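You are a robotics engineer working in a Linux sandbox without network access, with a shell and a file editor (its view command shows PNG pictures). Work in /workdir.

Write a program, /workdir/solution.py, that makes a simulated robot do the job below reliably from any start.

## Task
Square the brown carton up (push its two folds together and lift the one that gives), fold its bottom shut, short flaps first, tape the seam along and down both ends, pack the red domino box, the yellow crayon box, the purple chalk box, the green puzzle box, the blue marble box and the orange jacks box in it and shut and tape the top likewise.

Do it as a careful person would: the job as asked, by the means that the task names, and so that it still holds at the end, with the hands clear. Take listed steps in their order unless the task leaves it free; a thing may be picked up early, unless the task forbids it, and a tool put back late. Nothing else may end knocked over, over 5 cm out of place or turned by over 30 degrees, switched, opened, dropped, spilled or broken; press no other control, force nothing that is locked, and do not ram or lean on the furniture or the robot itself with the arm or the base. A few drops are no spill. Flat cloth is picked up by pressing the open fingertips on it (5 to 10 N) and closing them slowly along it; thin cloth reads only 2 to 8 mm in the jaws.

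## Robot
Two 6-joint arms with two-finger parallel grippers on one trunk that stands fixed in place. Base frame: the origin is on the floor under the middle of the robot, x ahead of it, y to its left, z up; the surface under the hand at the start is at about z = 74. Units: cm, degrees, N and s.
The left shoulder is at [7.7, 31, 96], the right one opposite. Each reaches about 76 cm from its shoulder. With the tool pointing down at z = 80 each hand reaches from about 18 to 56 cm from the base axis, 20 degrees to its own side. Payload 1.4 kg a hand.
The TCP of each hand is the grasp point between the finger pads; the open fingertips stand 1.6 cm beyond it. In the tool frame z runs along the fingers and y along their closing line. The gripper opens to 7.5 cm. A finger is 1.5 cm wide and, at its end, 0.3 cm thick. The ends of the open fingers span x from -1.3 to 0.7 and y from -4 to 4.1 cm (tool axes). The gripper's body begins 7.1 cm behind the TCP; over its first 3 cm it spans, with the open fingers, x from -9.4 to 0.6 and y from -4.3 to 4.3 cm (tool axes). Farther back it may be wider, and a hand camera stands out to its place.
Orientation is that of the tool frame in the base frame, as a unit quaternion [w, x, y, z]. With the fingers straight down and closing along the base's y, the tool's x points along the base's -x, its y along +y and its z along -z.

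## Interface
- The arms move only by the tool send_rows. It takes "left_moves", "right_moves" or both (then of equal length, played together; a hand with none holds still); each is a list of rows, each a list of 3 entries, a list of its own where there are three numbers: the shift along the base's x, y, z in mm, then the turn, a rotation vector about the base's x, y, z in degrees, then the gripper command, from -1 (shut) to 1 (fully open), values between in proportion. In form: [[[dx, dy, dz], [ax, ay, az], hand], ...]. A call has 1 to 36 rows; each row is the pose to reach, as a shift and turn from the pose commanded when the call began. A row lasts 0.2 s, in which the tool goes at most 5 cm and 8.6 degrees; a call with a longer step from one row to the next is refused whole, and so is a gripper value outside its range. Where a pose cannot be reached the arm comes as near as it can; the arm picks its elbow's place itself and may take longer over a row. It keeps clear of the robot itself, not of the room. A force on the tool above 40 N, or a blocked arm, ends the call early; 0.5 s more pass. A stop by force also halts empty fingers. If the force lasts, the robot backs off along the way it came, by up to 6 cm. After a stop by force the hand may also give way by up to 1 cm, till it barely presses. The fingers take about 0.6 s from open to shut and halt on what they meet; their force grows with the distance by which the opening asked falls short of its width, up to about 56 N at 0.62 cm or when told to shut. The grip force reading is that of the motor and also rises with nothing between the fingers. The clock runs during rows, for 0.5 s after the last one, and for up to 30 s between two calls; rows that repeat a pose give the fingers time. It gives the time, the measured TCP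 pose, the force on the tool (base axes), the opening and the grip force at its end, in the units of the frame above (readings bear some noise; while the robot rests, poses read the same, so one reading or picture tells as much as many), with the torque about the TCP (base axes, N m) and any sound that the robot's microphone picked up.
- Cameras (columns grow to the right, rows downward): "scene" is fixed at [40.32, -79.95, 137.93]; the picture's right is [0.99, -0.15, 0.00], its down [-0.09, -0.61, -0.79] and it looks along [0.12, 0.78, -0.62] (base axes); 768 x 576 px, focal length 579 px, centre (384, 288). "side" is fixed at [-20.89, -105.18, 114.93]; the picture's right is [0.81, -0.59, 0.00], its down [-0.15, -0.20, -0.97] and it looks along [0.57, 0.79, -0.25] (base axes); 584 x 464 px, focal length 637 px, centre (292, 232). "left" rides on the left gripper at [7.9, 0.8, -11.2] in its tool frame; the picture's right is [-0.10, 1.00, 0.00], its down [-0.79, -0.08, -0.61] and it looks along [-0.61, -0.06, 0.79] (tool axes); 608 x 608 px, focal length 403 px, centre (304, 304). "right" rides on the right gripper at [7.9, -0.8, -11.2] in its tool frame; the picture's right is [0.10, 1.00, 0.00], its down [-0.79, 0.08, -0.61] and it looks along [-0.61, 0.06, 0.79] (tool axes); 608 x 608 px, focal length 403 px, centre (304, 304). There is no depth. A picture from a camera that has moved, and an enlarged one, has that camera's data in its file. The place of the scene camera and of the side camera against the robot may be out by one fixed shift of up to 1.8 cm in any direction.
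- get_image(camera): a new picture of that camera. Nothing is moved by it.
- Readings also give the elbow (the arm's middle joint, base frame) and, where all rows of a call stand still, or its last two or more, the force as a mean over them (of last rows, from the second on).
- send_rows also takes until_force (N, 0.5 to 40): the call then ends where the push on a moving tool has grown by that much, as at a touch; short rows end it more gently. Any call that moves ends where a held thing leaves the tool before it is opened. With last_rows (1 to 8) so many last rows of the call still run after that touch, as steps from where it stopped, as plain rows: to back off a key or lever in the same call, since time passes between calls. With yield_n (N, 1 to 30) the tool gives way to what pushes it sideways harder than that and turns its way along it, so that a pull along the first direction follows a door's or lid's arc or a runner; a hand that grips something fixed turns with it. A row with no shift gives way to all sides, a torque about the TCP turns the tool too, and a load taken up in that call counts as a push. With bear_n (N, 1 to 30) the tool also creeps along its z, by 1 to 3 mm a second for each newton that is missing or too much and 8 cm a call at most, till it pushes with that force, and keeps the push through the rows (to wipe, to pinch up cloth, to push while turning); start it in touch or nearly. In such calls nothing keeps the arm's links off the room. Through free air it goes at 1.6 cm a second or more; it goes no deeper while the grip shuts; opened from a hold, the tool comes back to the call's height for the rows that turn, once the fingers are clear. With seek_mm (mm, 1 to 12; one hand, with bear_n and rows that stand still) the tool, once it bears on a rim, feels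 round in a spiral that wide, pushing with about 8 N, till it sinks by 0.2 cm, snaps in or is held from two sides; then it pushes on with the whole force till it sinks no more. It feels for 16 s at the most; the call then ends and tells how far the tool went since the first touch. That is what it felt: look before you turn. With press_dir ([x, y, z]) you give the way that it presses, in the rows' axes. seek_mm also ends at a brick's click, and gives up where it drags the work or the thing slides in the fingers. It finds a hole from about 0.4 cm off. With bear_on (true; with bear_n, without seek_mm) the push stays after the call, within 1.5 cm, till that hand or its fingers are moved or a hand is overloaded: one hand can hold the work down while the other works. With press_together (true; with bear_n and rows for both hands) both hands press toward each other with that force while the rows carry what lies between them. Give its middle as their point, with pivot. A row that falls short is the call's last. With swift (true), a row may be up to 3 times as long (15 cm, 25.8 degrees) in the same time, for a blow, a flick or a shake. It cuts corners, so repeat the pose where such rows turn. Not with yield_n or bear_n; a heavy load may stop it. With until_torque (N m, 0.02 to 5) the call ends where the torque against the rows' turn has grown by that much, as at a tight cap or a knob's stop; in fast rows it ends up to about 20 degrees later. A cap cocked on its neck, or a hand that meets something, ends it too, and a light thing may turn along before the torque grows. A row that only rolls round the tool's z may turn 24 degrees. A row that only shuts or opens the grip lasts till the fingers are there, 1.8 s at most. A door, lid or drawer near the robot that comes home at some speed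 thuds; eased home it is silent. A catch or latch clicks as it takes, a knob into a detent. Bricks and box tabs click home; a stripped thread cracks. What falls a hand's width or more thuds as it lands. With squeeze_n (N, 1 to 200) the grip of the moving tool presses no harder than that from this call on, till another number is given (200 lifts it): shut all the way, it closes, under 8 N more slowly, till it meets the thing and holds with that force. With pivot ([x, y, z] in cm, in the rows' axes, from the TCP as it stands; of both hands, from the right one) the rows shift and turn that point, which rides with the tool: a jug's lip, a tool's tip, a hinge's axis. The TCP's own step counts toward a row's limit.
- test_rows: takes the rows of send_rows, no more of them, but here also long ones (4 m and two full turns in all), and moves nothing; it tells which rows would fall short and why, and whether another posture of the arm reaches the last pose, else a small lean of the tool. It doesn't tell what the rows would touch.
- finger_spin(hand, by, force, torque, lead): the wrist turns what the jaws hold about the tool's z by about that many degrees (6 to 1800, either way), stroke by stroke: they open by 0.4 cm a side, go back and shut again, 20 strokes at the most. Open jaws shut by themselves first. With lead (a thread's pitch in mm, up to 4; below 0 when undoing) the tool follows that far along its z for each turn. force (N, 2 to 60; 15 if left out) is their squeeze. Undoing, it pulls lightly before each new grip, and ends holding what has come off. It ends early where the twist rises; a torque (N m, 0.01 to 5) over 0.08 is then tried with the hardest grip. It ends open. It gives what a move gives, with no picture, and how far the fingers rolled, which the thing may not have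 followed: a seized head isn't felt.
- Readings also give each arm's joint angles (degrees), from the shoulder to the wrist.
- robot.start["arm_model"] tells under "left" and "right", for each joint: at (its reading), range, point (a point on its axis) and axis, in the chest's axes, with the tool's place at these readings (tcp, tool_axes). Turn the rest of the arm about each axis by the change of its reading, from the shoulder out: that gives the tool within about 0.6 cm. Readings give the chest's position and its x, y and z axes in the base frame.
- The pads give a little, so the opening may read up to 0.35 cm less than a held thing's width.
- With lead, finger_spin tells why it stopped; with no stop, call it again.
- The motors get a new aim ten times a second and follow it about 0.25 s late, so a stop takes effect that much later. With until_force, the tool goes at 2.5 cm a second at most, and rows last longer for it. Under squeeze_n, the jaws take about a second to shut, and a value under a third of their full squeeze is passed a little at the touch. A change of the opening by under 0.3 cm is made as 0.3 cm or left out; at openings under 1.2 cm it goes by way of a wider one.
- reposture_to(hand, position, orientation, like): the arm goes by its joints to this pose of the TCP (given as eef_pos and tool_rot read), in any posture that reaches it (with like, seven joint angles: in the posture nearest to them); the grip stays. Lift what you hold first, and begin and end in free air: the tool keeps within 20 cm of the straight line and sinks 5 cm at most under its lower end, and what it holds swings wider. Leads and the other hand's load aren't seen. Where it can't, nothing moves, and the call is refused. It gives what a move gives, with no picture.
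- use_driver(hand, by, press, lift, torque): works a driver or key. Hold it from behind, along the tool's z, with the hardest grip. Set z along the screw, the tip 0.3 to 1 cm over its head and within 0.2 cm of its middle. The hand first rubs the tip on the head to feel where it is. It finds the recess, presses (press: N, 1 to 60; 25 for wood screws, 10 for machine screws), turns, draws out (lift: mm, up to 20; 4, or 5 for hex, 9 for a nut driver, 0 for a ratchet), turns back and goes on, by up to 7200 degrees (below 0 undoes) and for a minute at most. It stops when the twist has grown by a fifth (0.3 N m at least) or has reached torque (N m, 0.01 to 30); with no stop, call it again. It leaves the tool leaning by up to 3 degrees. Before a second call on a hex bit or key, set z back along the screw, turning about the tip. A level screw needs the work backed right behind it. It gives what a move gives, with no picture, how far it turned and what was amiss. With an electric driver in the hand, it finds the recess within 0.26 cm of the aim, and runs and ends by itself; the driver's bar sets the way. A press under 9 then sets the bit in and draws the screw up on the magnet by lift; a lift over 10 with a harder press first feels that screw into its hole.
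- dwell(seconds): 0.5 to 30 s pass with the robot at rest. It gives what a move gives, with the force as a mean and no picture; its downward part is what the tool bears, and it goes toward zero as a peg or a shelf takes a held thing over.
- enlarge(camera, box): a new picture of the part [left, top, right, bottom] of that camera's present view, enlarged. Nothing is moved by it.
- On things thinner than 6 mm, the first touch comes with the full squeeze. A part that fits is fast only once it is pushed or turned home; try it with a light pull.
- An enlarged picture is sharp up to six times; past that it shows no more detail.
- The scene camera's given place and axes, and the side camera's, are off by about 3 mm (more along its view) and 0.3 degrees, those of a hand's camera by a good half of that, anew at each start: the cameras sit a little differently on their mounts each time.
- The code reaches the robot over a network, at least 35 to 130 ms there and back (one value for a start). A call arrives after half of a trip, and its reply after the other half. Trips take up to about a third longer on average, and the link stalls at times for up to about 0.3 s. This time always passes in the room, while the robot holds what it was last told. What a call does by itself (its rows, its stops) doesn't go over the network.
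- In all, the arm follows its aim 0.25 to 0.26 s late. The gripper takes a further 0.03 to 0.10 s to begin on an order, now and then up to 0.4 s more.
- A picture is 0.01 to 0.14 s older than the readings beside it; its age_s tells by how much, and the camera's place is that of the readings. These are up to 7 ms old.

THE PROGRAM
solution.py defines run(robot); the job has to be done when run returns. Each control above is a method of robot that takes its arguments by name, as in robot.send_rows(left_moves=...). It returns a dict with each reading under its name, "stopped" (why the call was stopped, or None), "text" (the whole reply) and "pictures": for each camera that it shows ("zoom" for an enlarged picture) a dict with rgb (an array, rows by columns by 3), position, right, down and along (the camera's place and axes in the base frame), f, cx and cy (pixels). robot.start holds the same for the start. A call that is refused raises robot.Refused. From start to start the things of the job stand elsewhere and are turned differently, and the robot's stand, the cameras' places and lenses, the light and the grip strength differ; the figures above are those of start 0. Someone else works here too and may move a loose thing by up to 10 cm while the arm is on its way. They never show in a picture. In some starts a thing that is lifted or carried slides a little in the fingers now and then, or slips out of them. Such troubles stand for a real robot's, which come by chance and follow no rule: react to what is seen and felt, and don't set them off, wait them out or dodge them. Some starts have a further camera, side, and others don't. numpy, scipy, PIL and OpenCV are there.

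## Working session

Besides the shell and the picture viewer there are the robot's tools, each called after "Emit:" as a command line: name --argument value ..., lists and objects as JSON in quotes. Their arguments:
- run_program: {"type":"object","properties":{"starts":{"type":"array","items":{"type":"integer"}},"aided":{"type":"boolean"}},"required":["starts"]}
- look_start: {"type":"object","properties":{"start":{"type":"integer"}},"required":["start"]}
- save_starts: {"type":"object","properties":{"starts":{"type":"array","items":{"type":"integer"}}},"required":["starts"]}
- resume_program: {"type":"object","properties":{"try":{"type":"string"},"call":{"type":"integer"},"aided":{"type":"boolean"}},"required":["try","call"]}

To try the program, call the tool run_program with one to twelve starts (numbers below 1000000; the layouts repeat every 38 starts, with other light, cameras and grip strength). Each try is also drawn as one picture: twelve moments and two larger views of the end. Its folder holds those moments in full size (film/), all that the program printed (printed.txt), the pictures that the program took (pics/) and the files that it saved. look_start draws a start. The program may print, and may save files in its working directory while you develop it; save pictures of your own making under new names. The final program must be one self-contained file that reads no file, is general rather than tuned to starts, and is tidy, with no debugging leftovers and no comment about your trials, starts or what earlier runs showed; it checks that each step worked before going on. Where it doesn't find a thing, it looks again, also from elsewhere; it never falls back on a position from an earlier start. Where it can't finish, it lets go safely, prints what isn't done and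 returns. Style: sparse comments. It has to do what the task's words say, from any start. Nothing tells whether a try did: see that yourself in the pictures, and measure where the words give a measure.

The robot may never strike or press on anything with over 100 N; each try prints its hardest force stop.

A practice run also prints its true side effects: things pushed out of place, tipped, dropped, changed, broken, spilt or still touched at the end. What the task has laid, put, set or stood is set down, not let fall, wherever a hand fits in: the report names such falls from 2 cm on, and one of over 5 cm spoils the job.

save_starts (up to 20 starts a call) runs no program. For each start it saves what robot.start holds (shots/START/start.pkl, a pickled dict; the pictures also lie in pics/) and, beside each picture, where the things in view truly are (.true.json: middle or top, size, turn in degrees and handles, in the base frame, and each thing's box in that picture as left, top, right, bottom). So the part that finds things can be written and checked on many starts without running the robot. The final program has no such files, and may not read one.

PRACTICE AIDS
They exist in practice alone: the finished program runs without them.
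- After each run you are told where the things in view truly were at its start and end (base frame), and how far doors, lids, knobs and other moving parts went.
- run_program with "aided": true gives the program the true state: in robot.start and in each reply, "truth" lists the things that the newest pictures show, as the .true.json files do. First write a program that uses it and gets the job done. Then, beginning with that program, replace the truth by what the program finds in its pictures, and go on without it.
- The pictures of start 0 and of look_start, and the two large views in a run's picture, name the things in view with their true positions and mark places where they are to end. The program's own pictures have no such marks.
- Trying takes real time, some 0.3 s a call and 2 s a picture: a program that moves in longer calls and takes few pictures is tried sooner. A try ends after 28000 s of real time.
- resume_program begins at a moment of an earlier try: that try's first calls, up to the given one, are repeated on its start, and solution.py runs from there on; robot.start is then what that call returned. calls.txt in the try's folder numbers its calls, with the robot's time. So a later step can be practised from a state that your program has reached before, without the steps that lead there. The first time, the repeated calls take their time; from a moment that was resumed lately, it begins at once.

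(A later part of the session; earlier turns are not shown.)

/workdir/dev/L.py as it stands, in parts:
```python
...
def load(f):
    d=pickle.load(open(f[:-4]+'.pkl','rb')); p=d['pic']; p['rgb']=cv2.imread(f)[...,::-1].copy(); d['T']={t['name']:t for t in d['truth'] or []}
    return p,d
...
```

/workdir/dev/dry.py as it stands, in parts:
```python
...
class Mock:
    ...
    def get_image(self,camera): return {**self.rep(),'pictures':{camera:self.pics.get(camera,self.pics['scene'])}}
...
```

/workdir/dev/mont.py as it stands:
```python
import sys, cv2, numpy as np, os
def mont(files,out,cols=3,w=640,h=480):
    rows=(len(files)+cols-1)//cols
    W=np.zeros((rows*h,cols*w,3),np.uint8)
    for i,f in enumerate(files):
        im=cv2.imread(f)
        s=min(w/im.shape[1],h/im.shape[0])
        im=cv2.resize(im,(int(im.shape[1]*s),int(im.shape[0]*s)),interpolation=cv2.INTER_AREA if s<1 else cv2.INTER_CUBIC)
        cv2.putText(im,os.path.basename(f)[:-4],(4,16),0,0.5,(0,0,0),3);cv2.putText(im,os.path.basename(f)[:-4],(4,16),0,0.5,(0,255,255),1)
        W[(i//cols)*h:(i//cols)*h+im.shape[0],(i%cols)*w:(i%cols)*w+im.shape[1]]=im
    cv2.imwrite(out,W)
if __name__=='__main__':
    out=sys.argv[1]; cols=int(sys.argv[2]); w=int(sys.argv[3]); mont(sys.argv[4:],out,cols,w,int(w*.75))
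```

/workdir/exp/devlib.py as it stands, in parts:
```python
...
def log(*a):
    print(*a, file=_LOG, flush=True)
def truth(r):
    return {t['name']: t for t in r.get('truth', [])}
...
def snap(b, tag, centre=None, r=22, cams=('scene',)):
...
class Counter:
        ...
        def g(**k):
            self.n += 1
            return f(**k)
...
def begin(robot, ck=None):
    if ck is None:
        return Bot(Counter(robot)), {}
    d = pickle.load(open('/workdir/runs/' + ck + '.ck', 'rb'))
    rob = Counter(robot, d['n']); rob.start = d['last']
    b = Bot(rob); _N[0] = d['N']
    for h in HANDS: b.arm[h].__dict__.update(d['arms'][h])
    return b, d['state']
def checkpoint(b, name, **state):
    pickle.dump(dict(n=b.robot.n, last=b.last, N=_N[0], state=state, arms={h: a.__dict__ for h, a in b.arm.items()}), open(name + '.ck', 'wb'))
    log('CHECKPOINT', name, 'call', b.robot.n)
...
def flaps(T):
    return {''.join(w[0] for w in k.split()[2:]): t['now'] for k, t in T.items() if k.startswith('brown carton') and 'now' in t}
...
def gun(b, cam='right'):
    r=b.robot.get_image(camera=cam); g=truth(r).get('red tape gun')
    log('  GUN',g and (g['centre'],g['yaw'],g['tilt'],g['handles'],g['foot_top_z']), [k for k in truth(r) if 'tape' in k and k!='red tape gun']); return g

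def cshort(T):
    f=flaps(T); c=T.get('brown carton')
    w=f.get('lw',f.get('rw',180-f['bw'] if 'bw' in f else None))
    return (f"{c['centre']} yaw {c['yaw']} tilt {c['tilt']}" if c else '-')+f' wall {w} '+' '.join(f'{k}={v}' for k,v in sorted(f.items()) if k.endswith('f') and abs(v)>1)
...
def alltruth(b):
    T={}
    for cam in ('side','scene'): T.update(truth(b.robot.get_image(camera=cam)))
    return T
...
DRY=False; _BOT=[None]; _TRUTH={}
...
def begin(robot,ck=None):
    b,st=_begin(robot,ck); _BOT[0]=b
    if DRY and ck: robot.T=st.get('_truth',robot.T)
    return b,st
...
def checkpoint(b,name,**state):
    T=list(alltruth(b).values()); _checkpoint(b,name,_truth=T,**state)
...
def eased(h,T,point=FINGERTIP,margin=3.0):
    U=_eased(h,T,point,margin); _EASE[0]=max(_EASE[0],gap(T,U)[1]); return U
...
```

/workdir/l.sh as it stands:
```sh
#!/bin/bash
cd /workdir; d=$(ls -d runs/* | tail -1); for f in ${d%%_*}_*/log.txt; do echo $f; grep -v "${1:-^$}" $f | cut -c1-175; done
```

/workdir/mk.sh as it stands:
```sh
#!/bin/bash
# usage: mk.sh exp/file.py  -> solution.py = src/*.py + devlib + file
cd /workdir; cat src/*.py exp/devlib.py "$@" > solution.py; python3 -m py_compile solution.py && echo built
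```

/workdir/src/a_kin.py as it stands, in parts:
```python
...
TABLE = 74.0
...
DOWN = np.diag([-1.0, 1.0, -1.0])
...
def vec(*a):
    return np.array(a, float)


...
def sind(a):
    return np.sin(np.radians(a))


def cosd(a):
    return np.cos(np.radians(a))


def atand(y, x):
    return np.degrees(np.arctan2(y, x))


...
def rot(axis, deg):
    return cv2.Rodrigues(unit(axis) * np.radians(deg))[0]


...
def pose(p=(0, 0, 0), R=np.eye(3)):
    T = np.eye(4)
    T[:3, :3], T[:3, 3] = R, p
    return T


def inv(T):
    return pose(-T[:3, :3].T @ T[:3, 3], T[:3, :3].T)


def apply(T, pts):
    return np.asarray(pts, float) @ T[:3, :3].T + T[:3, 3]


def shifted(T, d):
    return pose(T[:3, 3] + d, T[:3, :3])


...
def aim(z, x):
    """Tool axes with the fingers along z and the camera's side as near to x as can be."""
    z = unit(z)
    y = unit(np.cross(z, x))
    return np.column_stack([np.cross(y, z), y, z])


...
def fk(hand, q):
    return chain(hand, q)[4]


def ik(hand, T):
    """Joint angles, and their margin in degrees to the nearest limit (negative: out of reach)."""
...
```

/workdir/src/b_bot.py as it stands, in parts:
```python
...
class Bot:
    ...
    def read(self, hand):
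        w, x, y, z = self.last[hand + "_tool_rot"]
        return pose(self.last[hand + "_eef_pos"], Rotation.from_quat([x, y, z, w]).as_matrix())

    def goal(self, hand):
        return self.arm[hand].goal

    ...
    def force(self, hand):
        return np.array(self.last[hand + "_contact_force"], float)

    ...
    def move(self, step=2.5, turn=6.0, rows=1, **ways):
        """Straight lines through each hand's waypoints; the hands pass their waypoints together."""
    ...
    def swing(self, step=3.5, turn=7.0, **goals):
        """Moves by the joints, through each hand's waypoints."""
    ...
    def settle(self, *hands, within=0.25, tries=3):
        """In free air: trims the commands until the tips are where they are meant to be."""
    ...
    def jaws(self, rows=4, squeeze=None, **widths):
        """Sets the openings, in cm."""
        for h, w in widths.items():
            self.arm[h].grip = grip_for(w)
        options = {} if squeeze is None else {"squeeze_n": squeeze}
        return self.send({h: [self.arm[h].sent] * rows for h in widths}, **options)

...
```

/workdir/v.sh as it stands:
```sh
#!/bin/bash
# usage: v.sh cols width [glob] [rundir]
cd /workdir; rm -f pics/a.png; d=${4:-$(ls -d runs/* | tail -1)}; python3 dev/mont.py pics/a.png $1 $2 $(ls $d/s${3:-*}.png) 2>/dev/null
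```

View /workdir/pics/a.png

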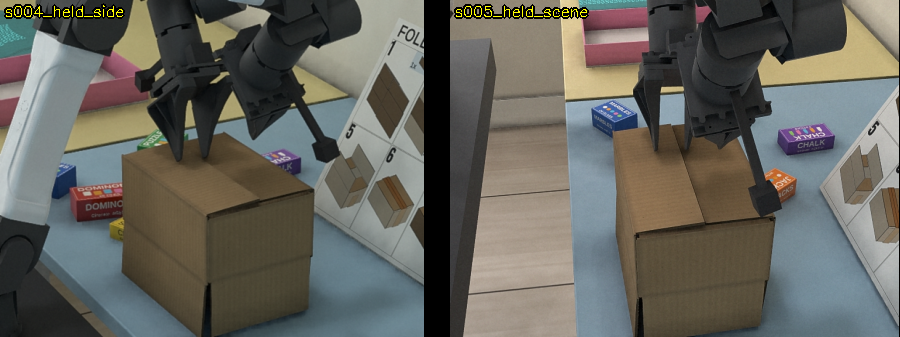

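```bash
cd /workdir; cat > exp/gun.py <<'E'
ROLLER=vec(15.0,-5.8,2.9)
def gun_frame(b):
    T={**alltruth(b),**truth(b.robot.get_image(camera='right'))}; g=T['red tape gun']; log('  GUN',g['centre'],g['yaw'],g.get('tilt'))
    return pose((*g['centre'][:2],TABLE),rot(Z,g['yaw']))
def pick_gun(b):
    G=G0=gun_frame(b); a=b.arm['right']; first=pose((-5,-2,2.3),DOWN)
    b.jaws(right=7.5); b.swing(right=[shifted(b.goal('right'),vec(-3,-10,4)),shifted(G@first,7*Z)]); b.settle('right')
    b.move(right=G@first,step=1.5); b.settle('right',tries=1); b.jaws(right=0,squeeze=200,rows=5); a.weight,a.centre=4.5,vec(-9,2,0)
    T=pose((44,-57,76.4),rot(Z,-120)@DOWN)
    b.move(right=[shifted(b.goal('right'),4*Z),shifted(T,4*Z)]); a.weight=0; b.move(right=T,step=1); b.jaws(right=7.5); b.move(right=shifted(T,8*Z))
    G=gun_frame(b) if not DRY else T@inv(first); hold=pose((-4.5,-1.9,2.1),aim(-Z*cosd(15)+X*sind(15),X))
    b.swing(right=shifted(G@hold,Z*7)); b.settle('right'); b.move(right=G@hold,step=1.5); b.settle('right',tries=1); b.jaws(right=0,rows=5)
    if not DRY: hold=inv(gun_frame(b))@b.read('right')
    a.weight,a.centre,a.tip=4.5,apply(inv(hold),(4,0,2.9)),apply(inv(hold),ROLLER)
    b.move(right=shifted(b.goal('right'),Z*8),step=1.5); return hold,G0
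def gun_pose(B,hold,x,z,phi,y=0):
    s=-B[:3,0]; a=-Z*cosd(phi)+s*sind(phi); c=-np.cross(s,Z)
    R=np.column_stack([a,np.cross(c,a),c]); return pose(apply(B,(x,y,z))-R@ROLLER,R)@hold
def gunlog(b,B,hold,tag):
    G=inv(B)@b.read('right')@inv(hold); T=alltruth(b); g=T.get('red tape gun')
    t=apply(inv(B),apply(pose(g['centre']),(0,0,0)))-apply(G,(0,0,2.9)) if g else None
    log(f"[{b.last['clock']}] {tag} roller {apply(G,ROLLER).round(1)} phi {atand(-G[0,0],-G[2,0]):.0f} true-read {t} F{b.force('right').round(0)}",cshort(T),[k for k in T if 'tape' in k and k!='red tape gun'],
        [l for l in b.last['text'].split('\n') if not l.startswith(('left','right','clock','chest','stops'))] or '')
E
cat > exp/e21.py <<'E'
def main(robot):
    b,st=begin(robot,'040_start8/held'); B=st['B']; u=B[:3,0]
    hold,G0=pick_gun(b); P=lambda *a,**k: gun_pose(B,hold,*a,**k)
    b.swing(right=[fk('right',ik('right',b.goal('right'))[0]+vec(0,-25,15,10,0,0)),P(35,0,5),P(17,-4,12)]); b.settle('right'); gunlog(b,B,hold,'near')
    checkpoint(b,'gun',B=B,hold=hold,G0=G0)
    V=lambda t: snap(b,t,apply(B,(9,0,2)),r=15,cams=('side',))
    V('near'); b.move(right=P(12.6,-5,12),push={'right':-5*u},step=1); gunlog(b,B,hold,'on'); V('on')
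    for z in (-2.5,0): b.move(right=P(12.6,z,12),step=.6); gunlog(b,B,hold,'up')
    V('up'); b.move(right=P(12.2,1.2,10),push={'right':-4*u-4*Z},rows=3); b.move(right=P(11,1.6,8),push={'right':-8*Z},rows=3); gunlog(b,B,hold,'edge')
    for x in (8,5): b.move(right=P(x,1.6,8),step=.6); gunlog(b,B,hold,'top')
    V('top'); checkpoint(b,'top',B=B,hold=hold,G0=G0)
E
./mk.sh exp/sq.py exp/gun.py exp/e21.py; python3 dev/dry.py 8 2
```

```text
built
ABORT KeyError('red tape gun') [('main', 618), ('pick_gun', 598), ('gun_frame', 595)]
```

```bash
cd /workdir; sed -i "s/robot.T=st.get('_truth',robot.T)/robot.T=robot.T+st.get('_truth',[])/" exp/devlib.py; python3 - <<'E'
s=open('/workdir/exp/gun.py').read()
s=s.replace("G=G0=gun_frame(b); a=","b.swing(right=[shifted(b.goal('right'),vec(-3,-12,4)),eased('right',pose((42,-52,92),DOWN))]); G=G0=gun_frame(b); a=").replace("b.swing(right=[shifted(b.goal('right'),vec(-3,-10,4)),shifted(G@first,7*Z)])","b.swing(right=shifted(G@first,7*Z))")
open('/workdir/exp/gun.py','w').write(s)
E
./mk.sh exp/sq.py exp/gun.py exp/e21.py; python3 dev/dry.py 8 2
```

```text
built
ABORT KeyError('red tape gun') [('main', 618), ('pick_gun', 598), ('gun_frame', 595)]

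('swing', 292, 'right') 1.2 ([-0.0, -1.0, -1.0, 1.0, -1.0, -1.0], [1.2, 2.1], [-14.0, 18.0, 78.0, 85.0, 44.0, -110.0])
```

```bash
cd /workdir; grep -n "robot.T" exp/devlib.py; python3 - <<'E'
import json,glob
for f in glob.glob('/workdir/shots/8/pics/*.true.json'):
    d=json.load(open(f)); print(f,[t for t in d if 'gun' in t['name']])
E
cat runs/014_start8/log.txt | grep GUN | head -3; cat exp/e6.py | head -8
```

```text
128:    if DRY and ck: robot.T=robot.T+st.get('_truth',[])
  GUN {'name': 'red tape gun', 'centre': [53.3, -58.1, 76.9], 'size': [30.7, 12.5, 5.8], 'yaw': -13.0, 'tilt': 0, 'foot_top_z': [74.0, 79.8], 'handles': [[43.8, -57.8, 76.9]]}
  GUN {'name': 'red tape gun', 'centre': [52.4, -56.5, 83.0], 'size': [30.7, 12.5, 5.8], 'yaw': -11.0, 'tilt': 2, 'foot_top_z': [79.4, 86.6], 'handles': [[42.9, -56.4, 83.3]]}
  GUN {'name': 'red tape gun', 'centre': [52.3, -56.5, 82.8], 'size': [30.7, 12.5, 5.8], 'yaw': -11.0, 'tilt': 3, 'foot_top_z': [79.1, 86.5], 'handles': [[42.8, -56.4, 83.2]]}
def gun(b):
    r=b.robot.get_image(camera='right'); g=truth(r).get('red tape gun'); log('  GUN',g); return g
def run(robot):
    b,_=begin(robot)
    b.swing(right=pose((42,-52,93),rot(Z,-30)@DOWN))
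    g=gun(b); G=pose((*g['centre'][:2],TABLE),rot(Z,g['yaw'])); G0=G
    hold=pose((-5,-2,2.3),DOWN)
    b.swing(right=shifted(G@hold,Z*7)); settle(b,right=shifted(G@hold,Z*7)); snap(b,'pre',cams=('right',))Traceback (most recent call last):
  File "<stdin>", line 3, in <module>
TypeError: string indices must be integers, not 'str'
```

```bash
cd /workdir; sed -i "s/^def gun_frame(b):/def gun_frame(b):\n    if DRY: return pose((53.3,-58.1,74),rot(Z,-13))/; s/eased('right',pose((42,-52,92),DOWN))/pose((42,-52,93),rot(Z,-30)@DOWN)/" exp/gun.py; ./mk.sh exp/sq.py exp/gun.py exp/e21.py; python3 dev/dry.py 8 2
```

```text
built
dry ok
('main', 624, 'right') 7.6 ([2.0, -2.0, -2.0, -2.0, -5.0, 8.0], [5.1, 10.3], [-12.0, -22.0, 136.0, -14.0, 68.0, 15.0])
('main', 623, 'right') 7.6 ([2.0, -2.0, -0.0, -4.0, -5.0, 8.0], [4.7, 10.4], [-12.0, -22.0, 138.0, -18.0, 68.0, 15.0])
```

Emit:
resume_program --try "040_start8" --call 213 --aided true

```text
start 8: the program ran to its end; ended at 183 s after 6 calls; force stops 0; side effects: post carton back bottom is still touched; post carton front bottom is still touched; picture: runs/041_start8/film.png
truly, at the start (base frame, cm): brown carton middle [43.2, -19.4, 74.2], turned -92.0 degrees; red domino box middle [41.5, 15.8, 75.7], turned -13.0 degrees; brown carton inside top [39.2, -19.3, 81.8], turned -92.0 degrees; yellow crayon box middle [42.1, 4.5, 75.1], turned 111.0 degrees; purple chalk box middle [69.0, 16.5, 75.3], turned -173.0 degrees; green puzzle box middle [57.2, 28.9, 75.8], turned 40.0 degrees; blue marble box middle [37.2, 27.4, 75.8], turned -57.0 degrees; orange jacks box middle [59.5, 2.6, 75.5], turned -144.0 degrees; brown carton left bottom flap middle [35.3, -15.7, 74.8], turned to 0.0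 degrees (shut 90.0, open 0.0); brown carton front bottom flap middle [34.8, -19.1, 74.2], turned to 0.0 degrees (shut 90.0, open 0.0); brown carton left wall middle [43.3, -15.9, 74.8], turned to 2.0 degrees (shut 90.0, open 0.0); brown carton back bottom flap middle [34.3, -34.1, 75.1], turned to 0.0 degrees (shut 90.0, open 0.0); brown carton back wall middle [42.7, -34.4, 75.1], turned to 178.0 degrees (shut 90.0, open 0.0); brown carton left top flap middle [51.3, -16.2, 74.8], turned to 0.0 degrees (shut 90.0, open 0.0); brown carton front top flap middle [51.6, -19.7, 74.2], turned to 0.0 degrees (shut 90.0, open 0.0); brown carton right bottom flap middle [34.6, -37.7, 74.4], turned to -0.0 degrees (shut 90.0, open 0.0)
truly, at the end (base frame, cm): brown carton middle [35.8, -13.4, 86.1], turned -89.0 degrees; red domino box middle [41.5, 15.8, 75.7], turned -13.0 degrees; brown carton inside top [43.5, -13.2, 90.1], turned -89.0 degrees; yellow crayon box middle [42.1, 4.5, 75.1], turned 111.0 degrees; purple chalk box middle [69.0, 16.5, 75.3], turned -173.0 degrees; blue marble box middle [37.2, 27.4, 75.8], turned -57.0 degrees; brown carton left bottom flap middle [43.3, -5.6, 90.3], turned to 90.0 degrees (shut 90.0, open 0.0); brown carton front bottom flap middle [39.6, -13.3, 90.9], turned to 87.1 degrees (shut 90.0, open 0.0); brown carton back bottom flap middle [47.3, -12.8, 90.7], turned to 90.3 degrees (shut 90.0, open 0.0); brown carton left wall middle [43.2, -1.8, 86.1], turned to 91.1 degrees (shut 90.0, open 0.0); brown carton back wall middle [51.1, -12.7, 86.1], turned to 88.9 degrees (shut 90.0, open 0.0); brown carton right bottom flap middle [43.6, -20.4, 90.3], turned to 90.0 degrees (shut 90.0, open 0.0); brown carton front top flap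 middle [35.5, -13.4, 77.8], turned to -4.0 degrees (shut 90.0, open 0.0); brown carton right wall middle [43.8, -24.2, 86.1], turned to 91.1 degrees (shut 90.0, open 0.0); brown carton back top flap middle [50.9, -12.7, 77.8], turned to 4.1 degrees (shut 90.0, open 0.0); brown carton right top flap middle [43.7, -24.2, 78.1], turned to -0.0 degrees (shut 90.0, open 0.0)
truly, parts that move: brown carton left bottom flap turns from 90 (shut) to 0 (open) degrees: 0 at the start, 0 to 90.1 on the way, 90 at the end; brown carton front bottom flap turns from 90 (shut) to 0 (open) degrees: 0 at the start, -1.3 to 87.1 on the way, 87.1 at the end; brown carton left wall turns from 90 (shut) to 0 (open) degrees: 2 at the start, 2 to 91.1 on the way, 91.1 at the end; brown carton back bottom flap turns from 90 (shut) to 0 (open) degrees: 0 at the start, 0 to 90.4 on the way, 90.3 at the end; brown carton back wall turns from 90 (shut) to 0 (open) degrees: 178 at the start, 88.9 to 178 on the way, 88.9 at the end; brown carton left top flap turns from 90 (shut) to 0 (open) degrees: 0 at the start, 0 to 0 on the way, -0 at the end; brown carton front top flap turns from 90 (shut) to 0 (open) degrees: 0 at the start, -4 to 0 on the way, -4 at the end; brown carton right bottom flap turns from 90 (shut) to 0 (open) degrees: -0 at the start, -0 to 90.1 on the way, 90 at the end
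```

```bash
cd /workdir; sed -i 's/cut -c1-175/cut -c1-230/' l.sh; ./l.sh TRUE; ./v.sh 2 560
```

```text
runs/041_start8/log.txt
ABORT KeyError('red tape gun') [('main', 619), ('pick_gun', 599), ('gun_frame', 596)]
```

View /workdir/pics/a.png

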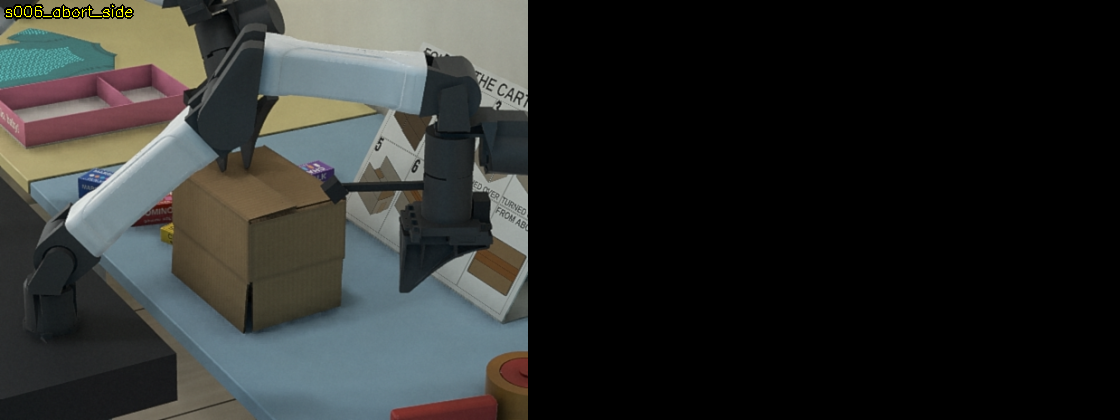

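```bash
cd /workdir; python3 - <<'E'
s=open('/workdir/exp/gun.py').read()
s=s.replace("def pick_gun(b):\n    ","def pick_gun(b):\n    b.jaws(right=7.5); ").replace("def gun_frame(b):","def gun_frame(b,guess):").replace("    if DRY: return pose((53.3,-58.1,74),rot(Z,-13))\n","")
s=s.replace("g=T['red tape gun']; log(","g=T.get('red tape gun')\n    if DRY or not g: log('  no gun'); return guess\n    log(")
s=s.replace("G=G0=gun_frame(b)","G=G0=gun_frame(b,pose((53.3,-58.1,74),rot(Z,-13)))").replace("G=gun_frame(b) if not DRY else T@inv(first)","G=gun_frame(b,T@inv(first))").replace("inv(gun_frame(b))","inv(gun_frame(b,G))")
open('/workdir/exp/gun.py','w').write(s)
E
./mk.sh exp/sq.py exp/gun.py exp/e21.py; python3 dev/dry.py 8
```

```text
built
dry ok
```

Emit:
resume_program --try "040_start8" --call 213 --aided true

```text
start 8: the program ran to its end; ended at 243 s after 63 calls; force stops 0; side effects: post carton back bottom is still touched; post carton front bottom is still touched; post gun is still touched; picture: runs/042_start8/film.png
truly, at the start (base frame, cm): brown carton middle [43.2, -19.4, 74.2], turned -92.0 degrees; red domino box middle [41.5, 15.8, 75.7], turned -13.0 degrees; brown carton inside top [39.2, -19.3, 81.8], turned -92.0 degrees; yellow crayon box middle [42.1, 4.5, 75.1], turned 111.0 degrees; purple chalk box middle [69.0, 16.5, 75.3], turned -173.0 degrees; green puzzle box middle [57.2, 28.9, 75.8], turned 40.0 degrees; blue marble box middle [37.2, 27.4, 75.8], turned -57.0 degrees; orange jacks box middle [59.5, 2.6, 75.5], turned -144.0 degrees; brown carton left bottom flap middle [35.3, -15.7, 74.8], turned to 0.0 degrees (shut 90.0, open 0.0); brown carton front bottom flap middle [34.8, -19.1, 74.2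], turned to 0.0 degrees (shut 90.0, open 0.0); brown carton left wall middle [43.3, -15.9, 74.8], turned to 2.0 degrees (shut 90.0, open 0.0); brown carton back bottom flap middle [34.3, -34.1, 75.1], turned to 0.0 degrees (shut 90.0, open 0.0); brown carton back wall middle [42.7, -34.4, 75.1], turned to 178.0 degrees (shut 90.0, open 0.0); brown carton left top flap middle [51.3, -16.2, 74.8], turned to 0.0 degrees (shut 90.0, open 0.0); brown carton front top flap middle [51.6, -19.7, 74.2], turned to 0.0 degrees (shut 90.0, open 0.0); brown carton right bottom flap middle [34.6, -37.7, 74.4], turned to -0.0 degrees (shut 90.0, open 0.0)
truly, at the end (base frame, cm): brown carton middle [35.8, -13.4, 86.1], turned -89.0 degrees; red domino box middle [41.5, 15.8, 75.7], turned -13.0 degrees; brown carton inside top [43.5, -13.2, 90.1], turned -89.0 degrees; yellow crayon box middle [42.1, 4.5, 75.1], turned 111.0 degrees; purple chalk box middle [69.0, 16.5, 75.3], turned -173.0 degrees; green puzzle box middle [57.2, 28.9, 75.8], turned 40.0 degrees; blue marble box middle [37.2, 27.4, 75.8], turned -57.0 degrees; orange jacks box middle [59.5, 2.6, 75.5], turned -144.0 degrees; brown carton left bottom flap middle [43.4, -5.6, 90.3], turned to 90.0 degrees (shut 90.0, open 0.0); brown carton front bottom flap middle [39.6, -13.3, 90.9], turned to 87.1 degrees (shut 90.0, open 0.0); brown carton back bottom flap middle [47.3, -12.8, 90.7], turned to 90.3 degrees (shut 90.0, open 0.0); red tape gun middle [40.0, -30.0, 98.7], turned -164.0 degrees; brown carton left wall middle [43.2, -1.8, 86.1], turned to 91.1 degrees (shut 90.0, open 0.0); brown carton back wall middle [51.1, -12.7, 86.1], turned to 88.9 degrees (shut 90.0, open 0.0); brown carton right bottom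 flap middle [43.6, -20.4, 90.3], turned to 90.0 degrees (shut 90.0, open 0.0); brown carton front top flap middle [35.5, -13.4, 77.8], turned to -3.9 degrees (shut 90.0, open 0.0)
truly, parts that move: brown carton left bottom flap turns from 90 (shut) to 0 (open) degrees: 0 at the start, 0 to 90 on the way, 90 at the end; brown carton front bottom flap turns from 90 (shut) to 0 (open) degrees: 0 at the start, 0 to 87.1 on the way, 87.1 at the end; brown carton left wall turns from 90 (shut) to 0 (open) degrees: 2 at the start, 2 to 91.1 on the way, 91.1 at the end; brown carton back bottom flap turns from 90 (shut) to 0 (open) degrees: 0 at the start, 0 to 90.3 on the way, 90.3 at the end; brown carton back wall turns from 90 (shut) to 0 (open) degrees: 178 at the start, 88.9 to 178 on the way, 88.9 at the end; brown carton left top flap turns from 90 (shut) to 0 (open) degrees: 0 at the start, 0 to 0 on the way, -0 at the end; brown carton front top flap turns from 90 (shut) to 0 (open) degrees: 0 at the start, -3.9 to 0 on the way, -3.9 at the end; brown carton right bottom flap turns from 90 (shut) to 0 (open) degrees: -0 at the start, -0 to 90 on the way, 90 at the end
```

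```bash
cd /workdir; ./l.sh TRUE; ./v.sh 2 560
```

```text
runs/042_start8/log.txt
  no gun
  GUN [41.7, -63.2, 76.9] -117.0 0
  GUN [41.7, -63.2, 76.9] -116.0 0
[230.0] near roller [17.2  0.1 -4.3] phi 11 true-read [-0.09 -0.31 -1.  ] F[-2.  0. -5.] [35.8, -13.4, 86.1] yaw -89.0 tilt 90 wall 91.1 bbf=90.3 fbf=87.1 ftf=-3.9 lbf=90.0 rbf=90.0 [] 
CHECKPOINT gun call 250
[232.4] on roller [11.3 -0.3 -4.6] phi 14 true-read [ 0.22 -0.31 -1.05] F[ 3. -7. -3.] [35.8, -13.4, 86.1] yaw -89.0 tilt 90 wall 91.1 bbf=90.3 fbf=87.1 ftf=-3.9 lbf=90.0 rbf=90.0 [] 
[234.3] up roller [11.2 -0.5 -2.8] phi 14 true-read [ 0.26 -0.29 -1.03] F[-0. -6. -8.] [35.8, -13.4, 86.1] yaw -89.0 tilt 90 wall 91.1 bbf=90.3 fbf=87.1 ftf=-3.9 lbf=90.0 rbf=90.0 [] ['heard: rip']
[236.2] up roller [11.2 -0.4 -0.4] phi 14 true-read [ 0.29 -0.29 -1.06] F[ 0. -7. -9.] [35.8, -13.4, 86.1] yaw -89.0 tilt 90 wall 91.1 bbf=90.3 fbf=87.1 ftf=-3.9 lbf=90.0 rbf=90.0 [] ['heard: rip']
[239.0] edge roller [11.8 -6.  -4.3] phi 6 true-read [ 0.33 -0.53 -1.03] F[-1. -0. -8.] [35.8, -13.4, 86.1] yaw -89.0 tilt 90 wall 91.1 bbf=90.3 fbf=87.1 ftf=-3.9 lbf=90.0 rbf=90.0 [] ['heard: snap']
[240.9] top roller [11.3 -6.2 -4.7] phi 3 true-read [ 0.26 -0.47 -0.97] F[ 3. -4. -2.] [35.8, -13.4, 86.1] yaw -89.0 tilt 90 wall 91.1 bbf=90.3 fbf=87.1 ftf=-3.9 lbf=90.0 rbf=90.0 [] 
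[242.7] top roller [11.1 -6.5 -5.9] phi -2 true-read [ 0.44 -0.58 -0.85] F[-4. -6. -5.] [35.8, -13.4, 86.1] yaw -89.0 tilt 90 wall 91.1 bbf=90.3 fbf=87.1 ftf=-3.9 lbf=90.0 rbf=90.0 [] 
CHECKPOINT top call 276
```

View /workdir/pics/a.png

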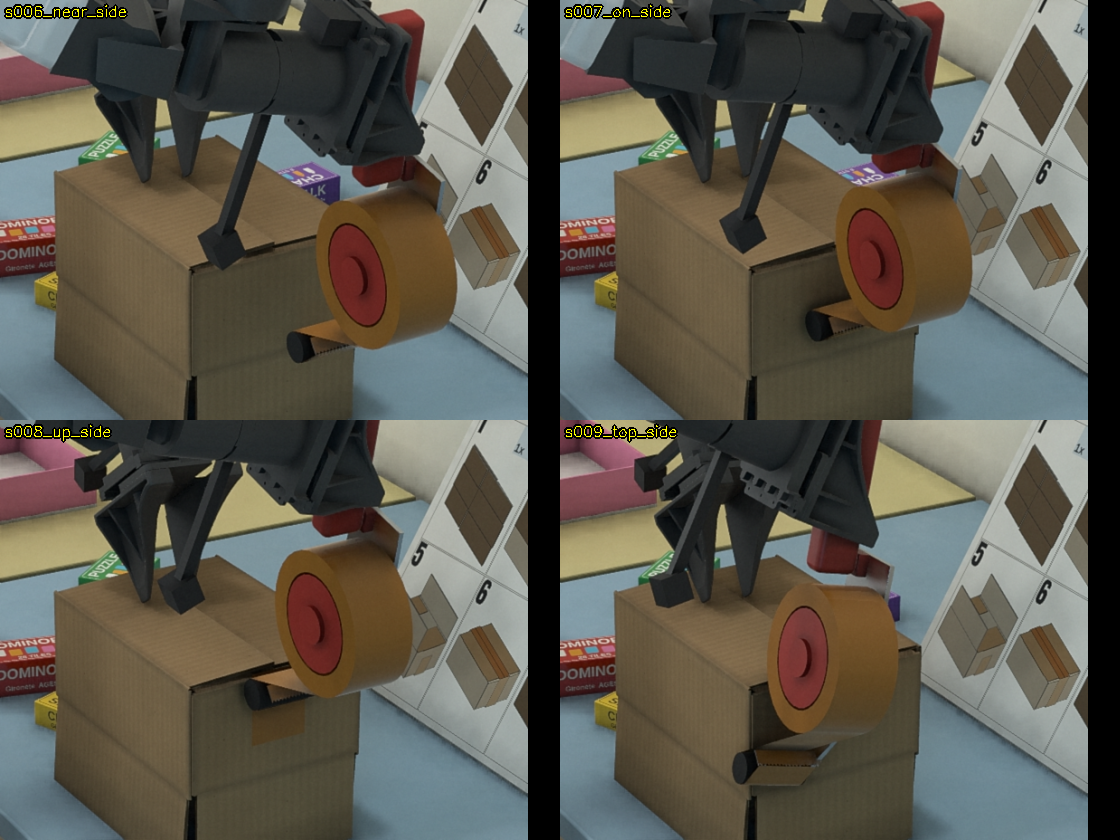

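```bash
cd /workdir; python3 - <<'E'
s=open('/workdir/exp/gun.py').read()
s=s[:s.index('def gunlog')]+'''def gunlog(b,B,hold,tag,full=True):
    G=inv(B)@b.read('right')@inv(hold); T=alltruth(b) if full else {}; c=T.get('brown carton'); f=flaps(T)
    log(f"{tag} {apply(G,ROLLER).round(1)} phi {atand(-G[0,0],-G[2,0]):.0f} F{b.force('right').round(0)}",c and (c['centre'],c['yaw'],c['tilt']) or '',*[v for k,v in f.items() if k in('fbf','bbf')],*[k for k in T if 'tape' in k and k!='red tape gun'],
        *[l for l in b.last['text'].split('\\n') if not l.startswith(('left','right','clock','chest','stops'))])
    return apply(G,ROLLER)
'''
open('/workdir/exp/gun.py','w').write(s)
E
cat > exp/e21.py <<'E'
def main(robot):
    b,st=begin(robot,'042_start8/gun'); B,hold=st['B'],st['hold']; u=B[:3,0]
    P=lambda *a,**k: gun_pose(B,hold,*a,**k); L=lambda t,full=True: gunlog(b,B,hold,t,full)
    V=lambda t,x=0: snap(b,t,apply(B,(x,0,2)),r=16,cams=('side',))
    b.move(right=P(12.4,-4,12),push={'right':-3*u},step=1); x0=L('on')[0]
    for z in np.arange(-2,4,.7):
        b.move(right=P(x0,z,12),push={'right':-3*u+3*Z},step=.7,rows=2); r=L('up',False)
        if r[0]<x0-.8 or (DRY and z>2): break
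    z0=r[2]+.2
    b.move(right=P(x0-2.5,z0,8),push={'right':-4*u-3*Z},rows=3); L('edge')
    b.move(right=P(x0-3.5,z0,8),push={'right':-4*u-12*Z},rows=3); z0=L('press')[2]
    b.move(right=P(3.5,z0,5),push={'right':-4*u-16*Z},step=.6); L('top'); V('top',4)
    T=b.goal('left'); b.move(left=[shifted(T,4*Z-2*u),shifted(T,9*Z-22*u+vec(-6,0,0))],push={'left':0*Z}); L('left off'); V('off')
    checkpoint(b,'top',B=B,hold=hold,x0=x0,z0=z0)
    for x,phi in ((0,-5),(-4,-15),(-8,-28),(-11,-38)): b.move(right=P(x,z0,phi),step=.6,turn=3); L('run')
    V('run'); checkpoint(b,'end',B=B,hold=hold,x0=x0,z0=z0)
E
./mk.sh exp/sq.py exp/gun.py exp/e21.py; python3 dev/dry.py 8 2
```

```text
built
dry ok
('main', 629, 'right') 14.2 ([2.0, 4.0, 4.0, 14.0, -2.0, 0.0], [11.3, 22.6], [17.0, -17.0, 124.0, 20.0, 100.0, 10.0])
('main', 632, 'right') 14.0 ([2.0, 4.0, 4.0, 14.0, -2.0, -1.0], [11.2, 22.9], [19.0, -17.0, 124.0, 20.0, 102.0, 8.0])
```

Emit:
resume_program --try "042_start8" --call 250 --aided true

```text
start 8: the program ran to its end; ended at 242 s after 15 calls; force stops 0; side effects: post carton back bottom is still touched; post gun is still touched; picture: runs/043_start8/film.png
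truly, at the start (base frame, cm): brown carton middle [43.2, -19.4, 74.2], turned -92.0 degrees; red domino box middle [41.5, 15.8, 75.7], turned -13.0 degrees; brown carton inside top [39.2, -19.3, 81.8], turned -92.0 degrees; yellow crayon box middle [42.1, 4.5, 75.1], turned 111.0 degrees; purple chalk box middle [69.0, 16.5, 75.3], turned -173.0 degrees; green puzzle box middle [57.2, 28.9, 75.8], turned 40.0 degrees; blue marble box middle [37.2, 27.4, 75.8], turned -57.0 degrees; orange jacks box middle [59.5, 2.6, 75.5], turned -144.0 degrees; brown carton left bottom flap middle [35.3, -15.7, 74.8], turned to 0.0 degrees (shut 90.0, open 0.0); brown carton front bottom flap middle [34.8, -19.1, 74.2], turned to 0.0 degrees (shut 90.0, open 0.0); brown carton left wall middle [43.3, -15.9, 74.8], turned to 2.0 degrees (shut 90.0, open 0.0); brown carton back bottom flap middle [34.3, -34.1, 75.1], turned to 0.0 degrees (shut 90.0, open 0.0); brown carton back wall middle [42.7, -34.4, 75.1], turned to 178.0 degrees (shut 90.0, open 0.0); brown carton left top flap middle [51.3, -16.2, 74.8], turned to 0.0 degrees (shut 90.0, open 0.0); brown carton front top flap middle [51.6, -19.7, 74.2], turned to 0.0 degrees (shut 90.0, open 0.0); brown carton right bottom flap middle [34.6, -37.7, 74.4], turned to -0.0 degrees (shut 90.0, open 0.0)
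truly, at the end (base frame, cm): brown carton middle [35.9, -13.4, 86.1], turned -89.0 degrees; red domino box middle [41.5, 15.8, 75.7], turned -13.0 degrees; brown carton inside top [43.5, -13.2, 90.1], turned -89.0 degrees; yellow crayon box middle [42.1, 4.5, 75.1], turned 111.0 degrees; purple chalk box middle [69.0, 16.5, 75.3], turned -173.0 degrees; green puzzle box middle [57.2, 28.9, 75.8], turned 40.0 degrees; blue marble box middle [37.2, 27.4, 75.8], turned -57.0 degrees; orange jacks box middle [59.5, 2.6, 75.5], turned -144.0 degrees; brown carton left bottom flap middle [43.4, -5.6, 90.3], turned to 90.0 degrees (shut 90.0, open 0.0); brown carton front bottom flap middle [39.7, -13.3, 90.7], turned to 90.3 degrees (shut 90.0, open 0.0); brown carton back bottom flap middle [47.4, -12.8, 90.7], turned to 90.3 degrees (shut 90.0, open 0.0); red tape gun middle [43.4, -21.4, 105.1], turned 98.0 degrees; brown carton left wall middle [43.3, -1.8, 86.1], turned to 91.1 degrees (shut 90.0, open 0.0); brown carton back wall middle [51.2, -12.7, 86.1], turned to 88.9 degrees (shut 90.0, open 0.0); brown carton right bottom flap middle [43.6, -20.4, 90.3], turned to 90.0 degrees (shut 90.0, open 0.0); brown carton front top flap middle [35.6, -13.4, 77.8], turned to -4.4 degrees (shut 90.0, open 0.0)
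truly, parts that move: brown carton left bottom flap turns from 90 (shut) to 0 (open) degrees: 0 at the start, 0 to 91.1 on the way, 90 at the end; brown carton front bottom flap turns from 90 (shut) to 0 (open) degrees: 0 at the start, 0 to 90.3 on the way, 90.3 at the end; brown carton left wall turns from 90 (shut) to 0 (open) degrees: 2 at the start, 2 to 91.1 on the way, 91.1 at the end; brown carton back bottom flap turns from 90 (shut) to 0 (open) degrees: 0 at the start, 0 to 90.4 on the way, 90.3 at the end; brown carton back wall turns from 90 (shut) to 0 (open) degrees: 178 at the start, 88.9 to 178 on the way, 88.9 at the end; brown carton left top flap turns from 90 (shut) to 0 (open) degrees: 0 at the start, 0 to 0 on the way, -0 at the end; brown carton front top flap turns from 90 (shut) to 0 (open) degrees: 0 at the start, -4.4 to 0 on the way, -4.4 at the end; brown carton right bottom flap turns from 90 (shut) to 0 (open) degrees: -0 at the start, -0 to 90.6 on the way, 90 at the end
```

```bash
cd /workdir; ./l.sh TRUE; ./v.sh 3 480
```

```text
runs/043_start8/log.txt
on [11.3 -0.1 -3.6] phi 14 F[ 3. -5. -2.] ([35.8, -13.4, 86.1], -89.0, 90) 87.1 90.3
up [11.1  1.8 -0.1] phi 12 F[ 0. -5. -8.] 
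up [10.5  2.1  1.1] phi 13 F[ 0. -4. -8.]  heard: rip
up [8.1 1.  1.9] phi 17 F[ 1. -1. -7.] 
edge [ 4.7 -1.6  1.7] phi 13 F[ 0. -0. -6.] ([35.8, -13.4, 86.1], -89.0, 90) 87.3 90.3
press [ 4.4 -2.3  1. ] phi 12 F[-0. -3.  4.] ([35.8, -13.4, 86.1], -89.0, 90) 90.3 90.3
  !! STOP stopped in row 9 (right hand): the arm was blocked; the commanded pose is now the measured one
ABORT Abort('stop') [('main', 629), ('move', 275), ('_checked', 478), ('_checked', 454)]
```

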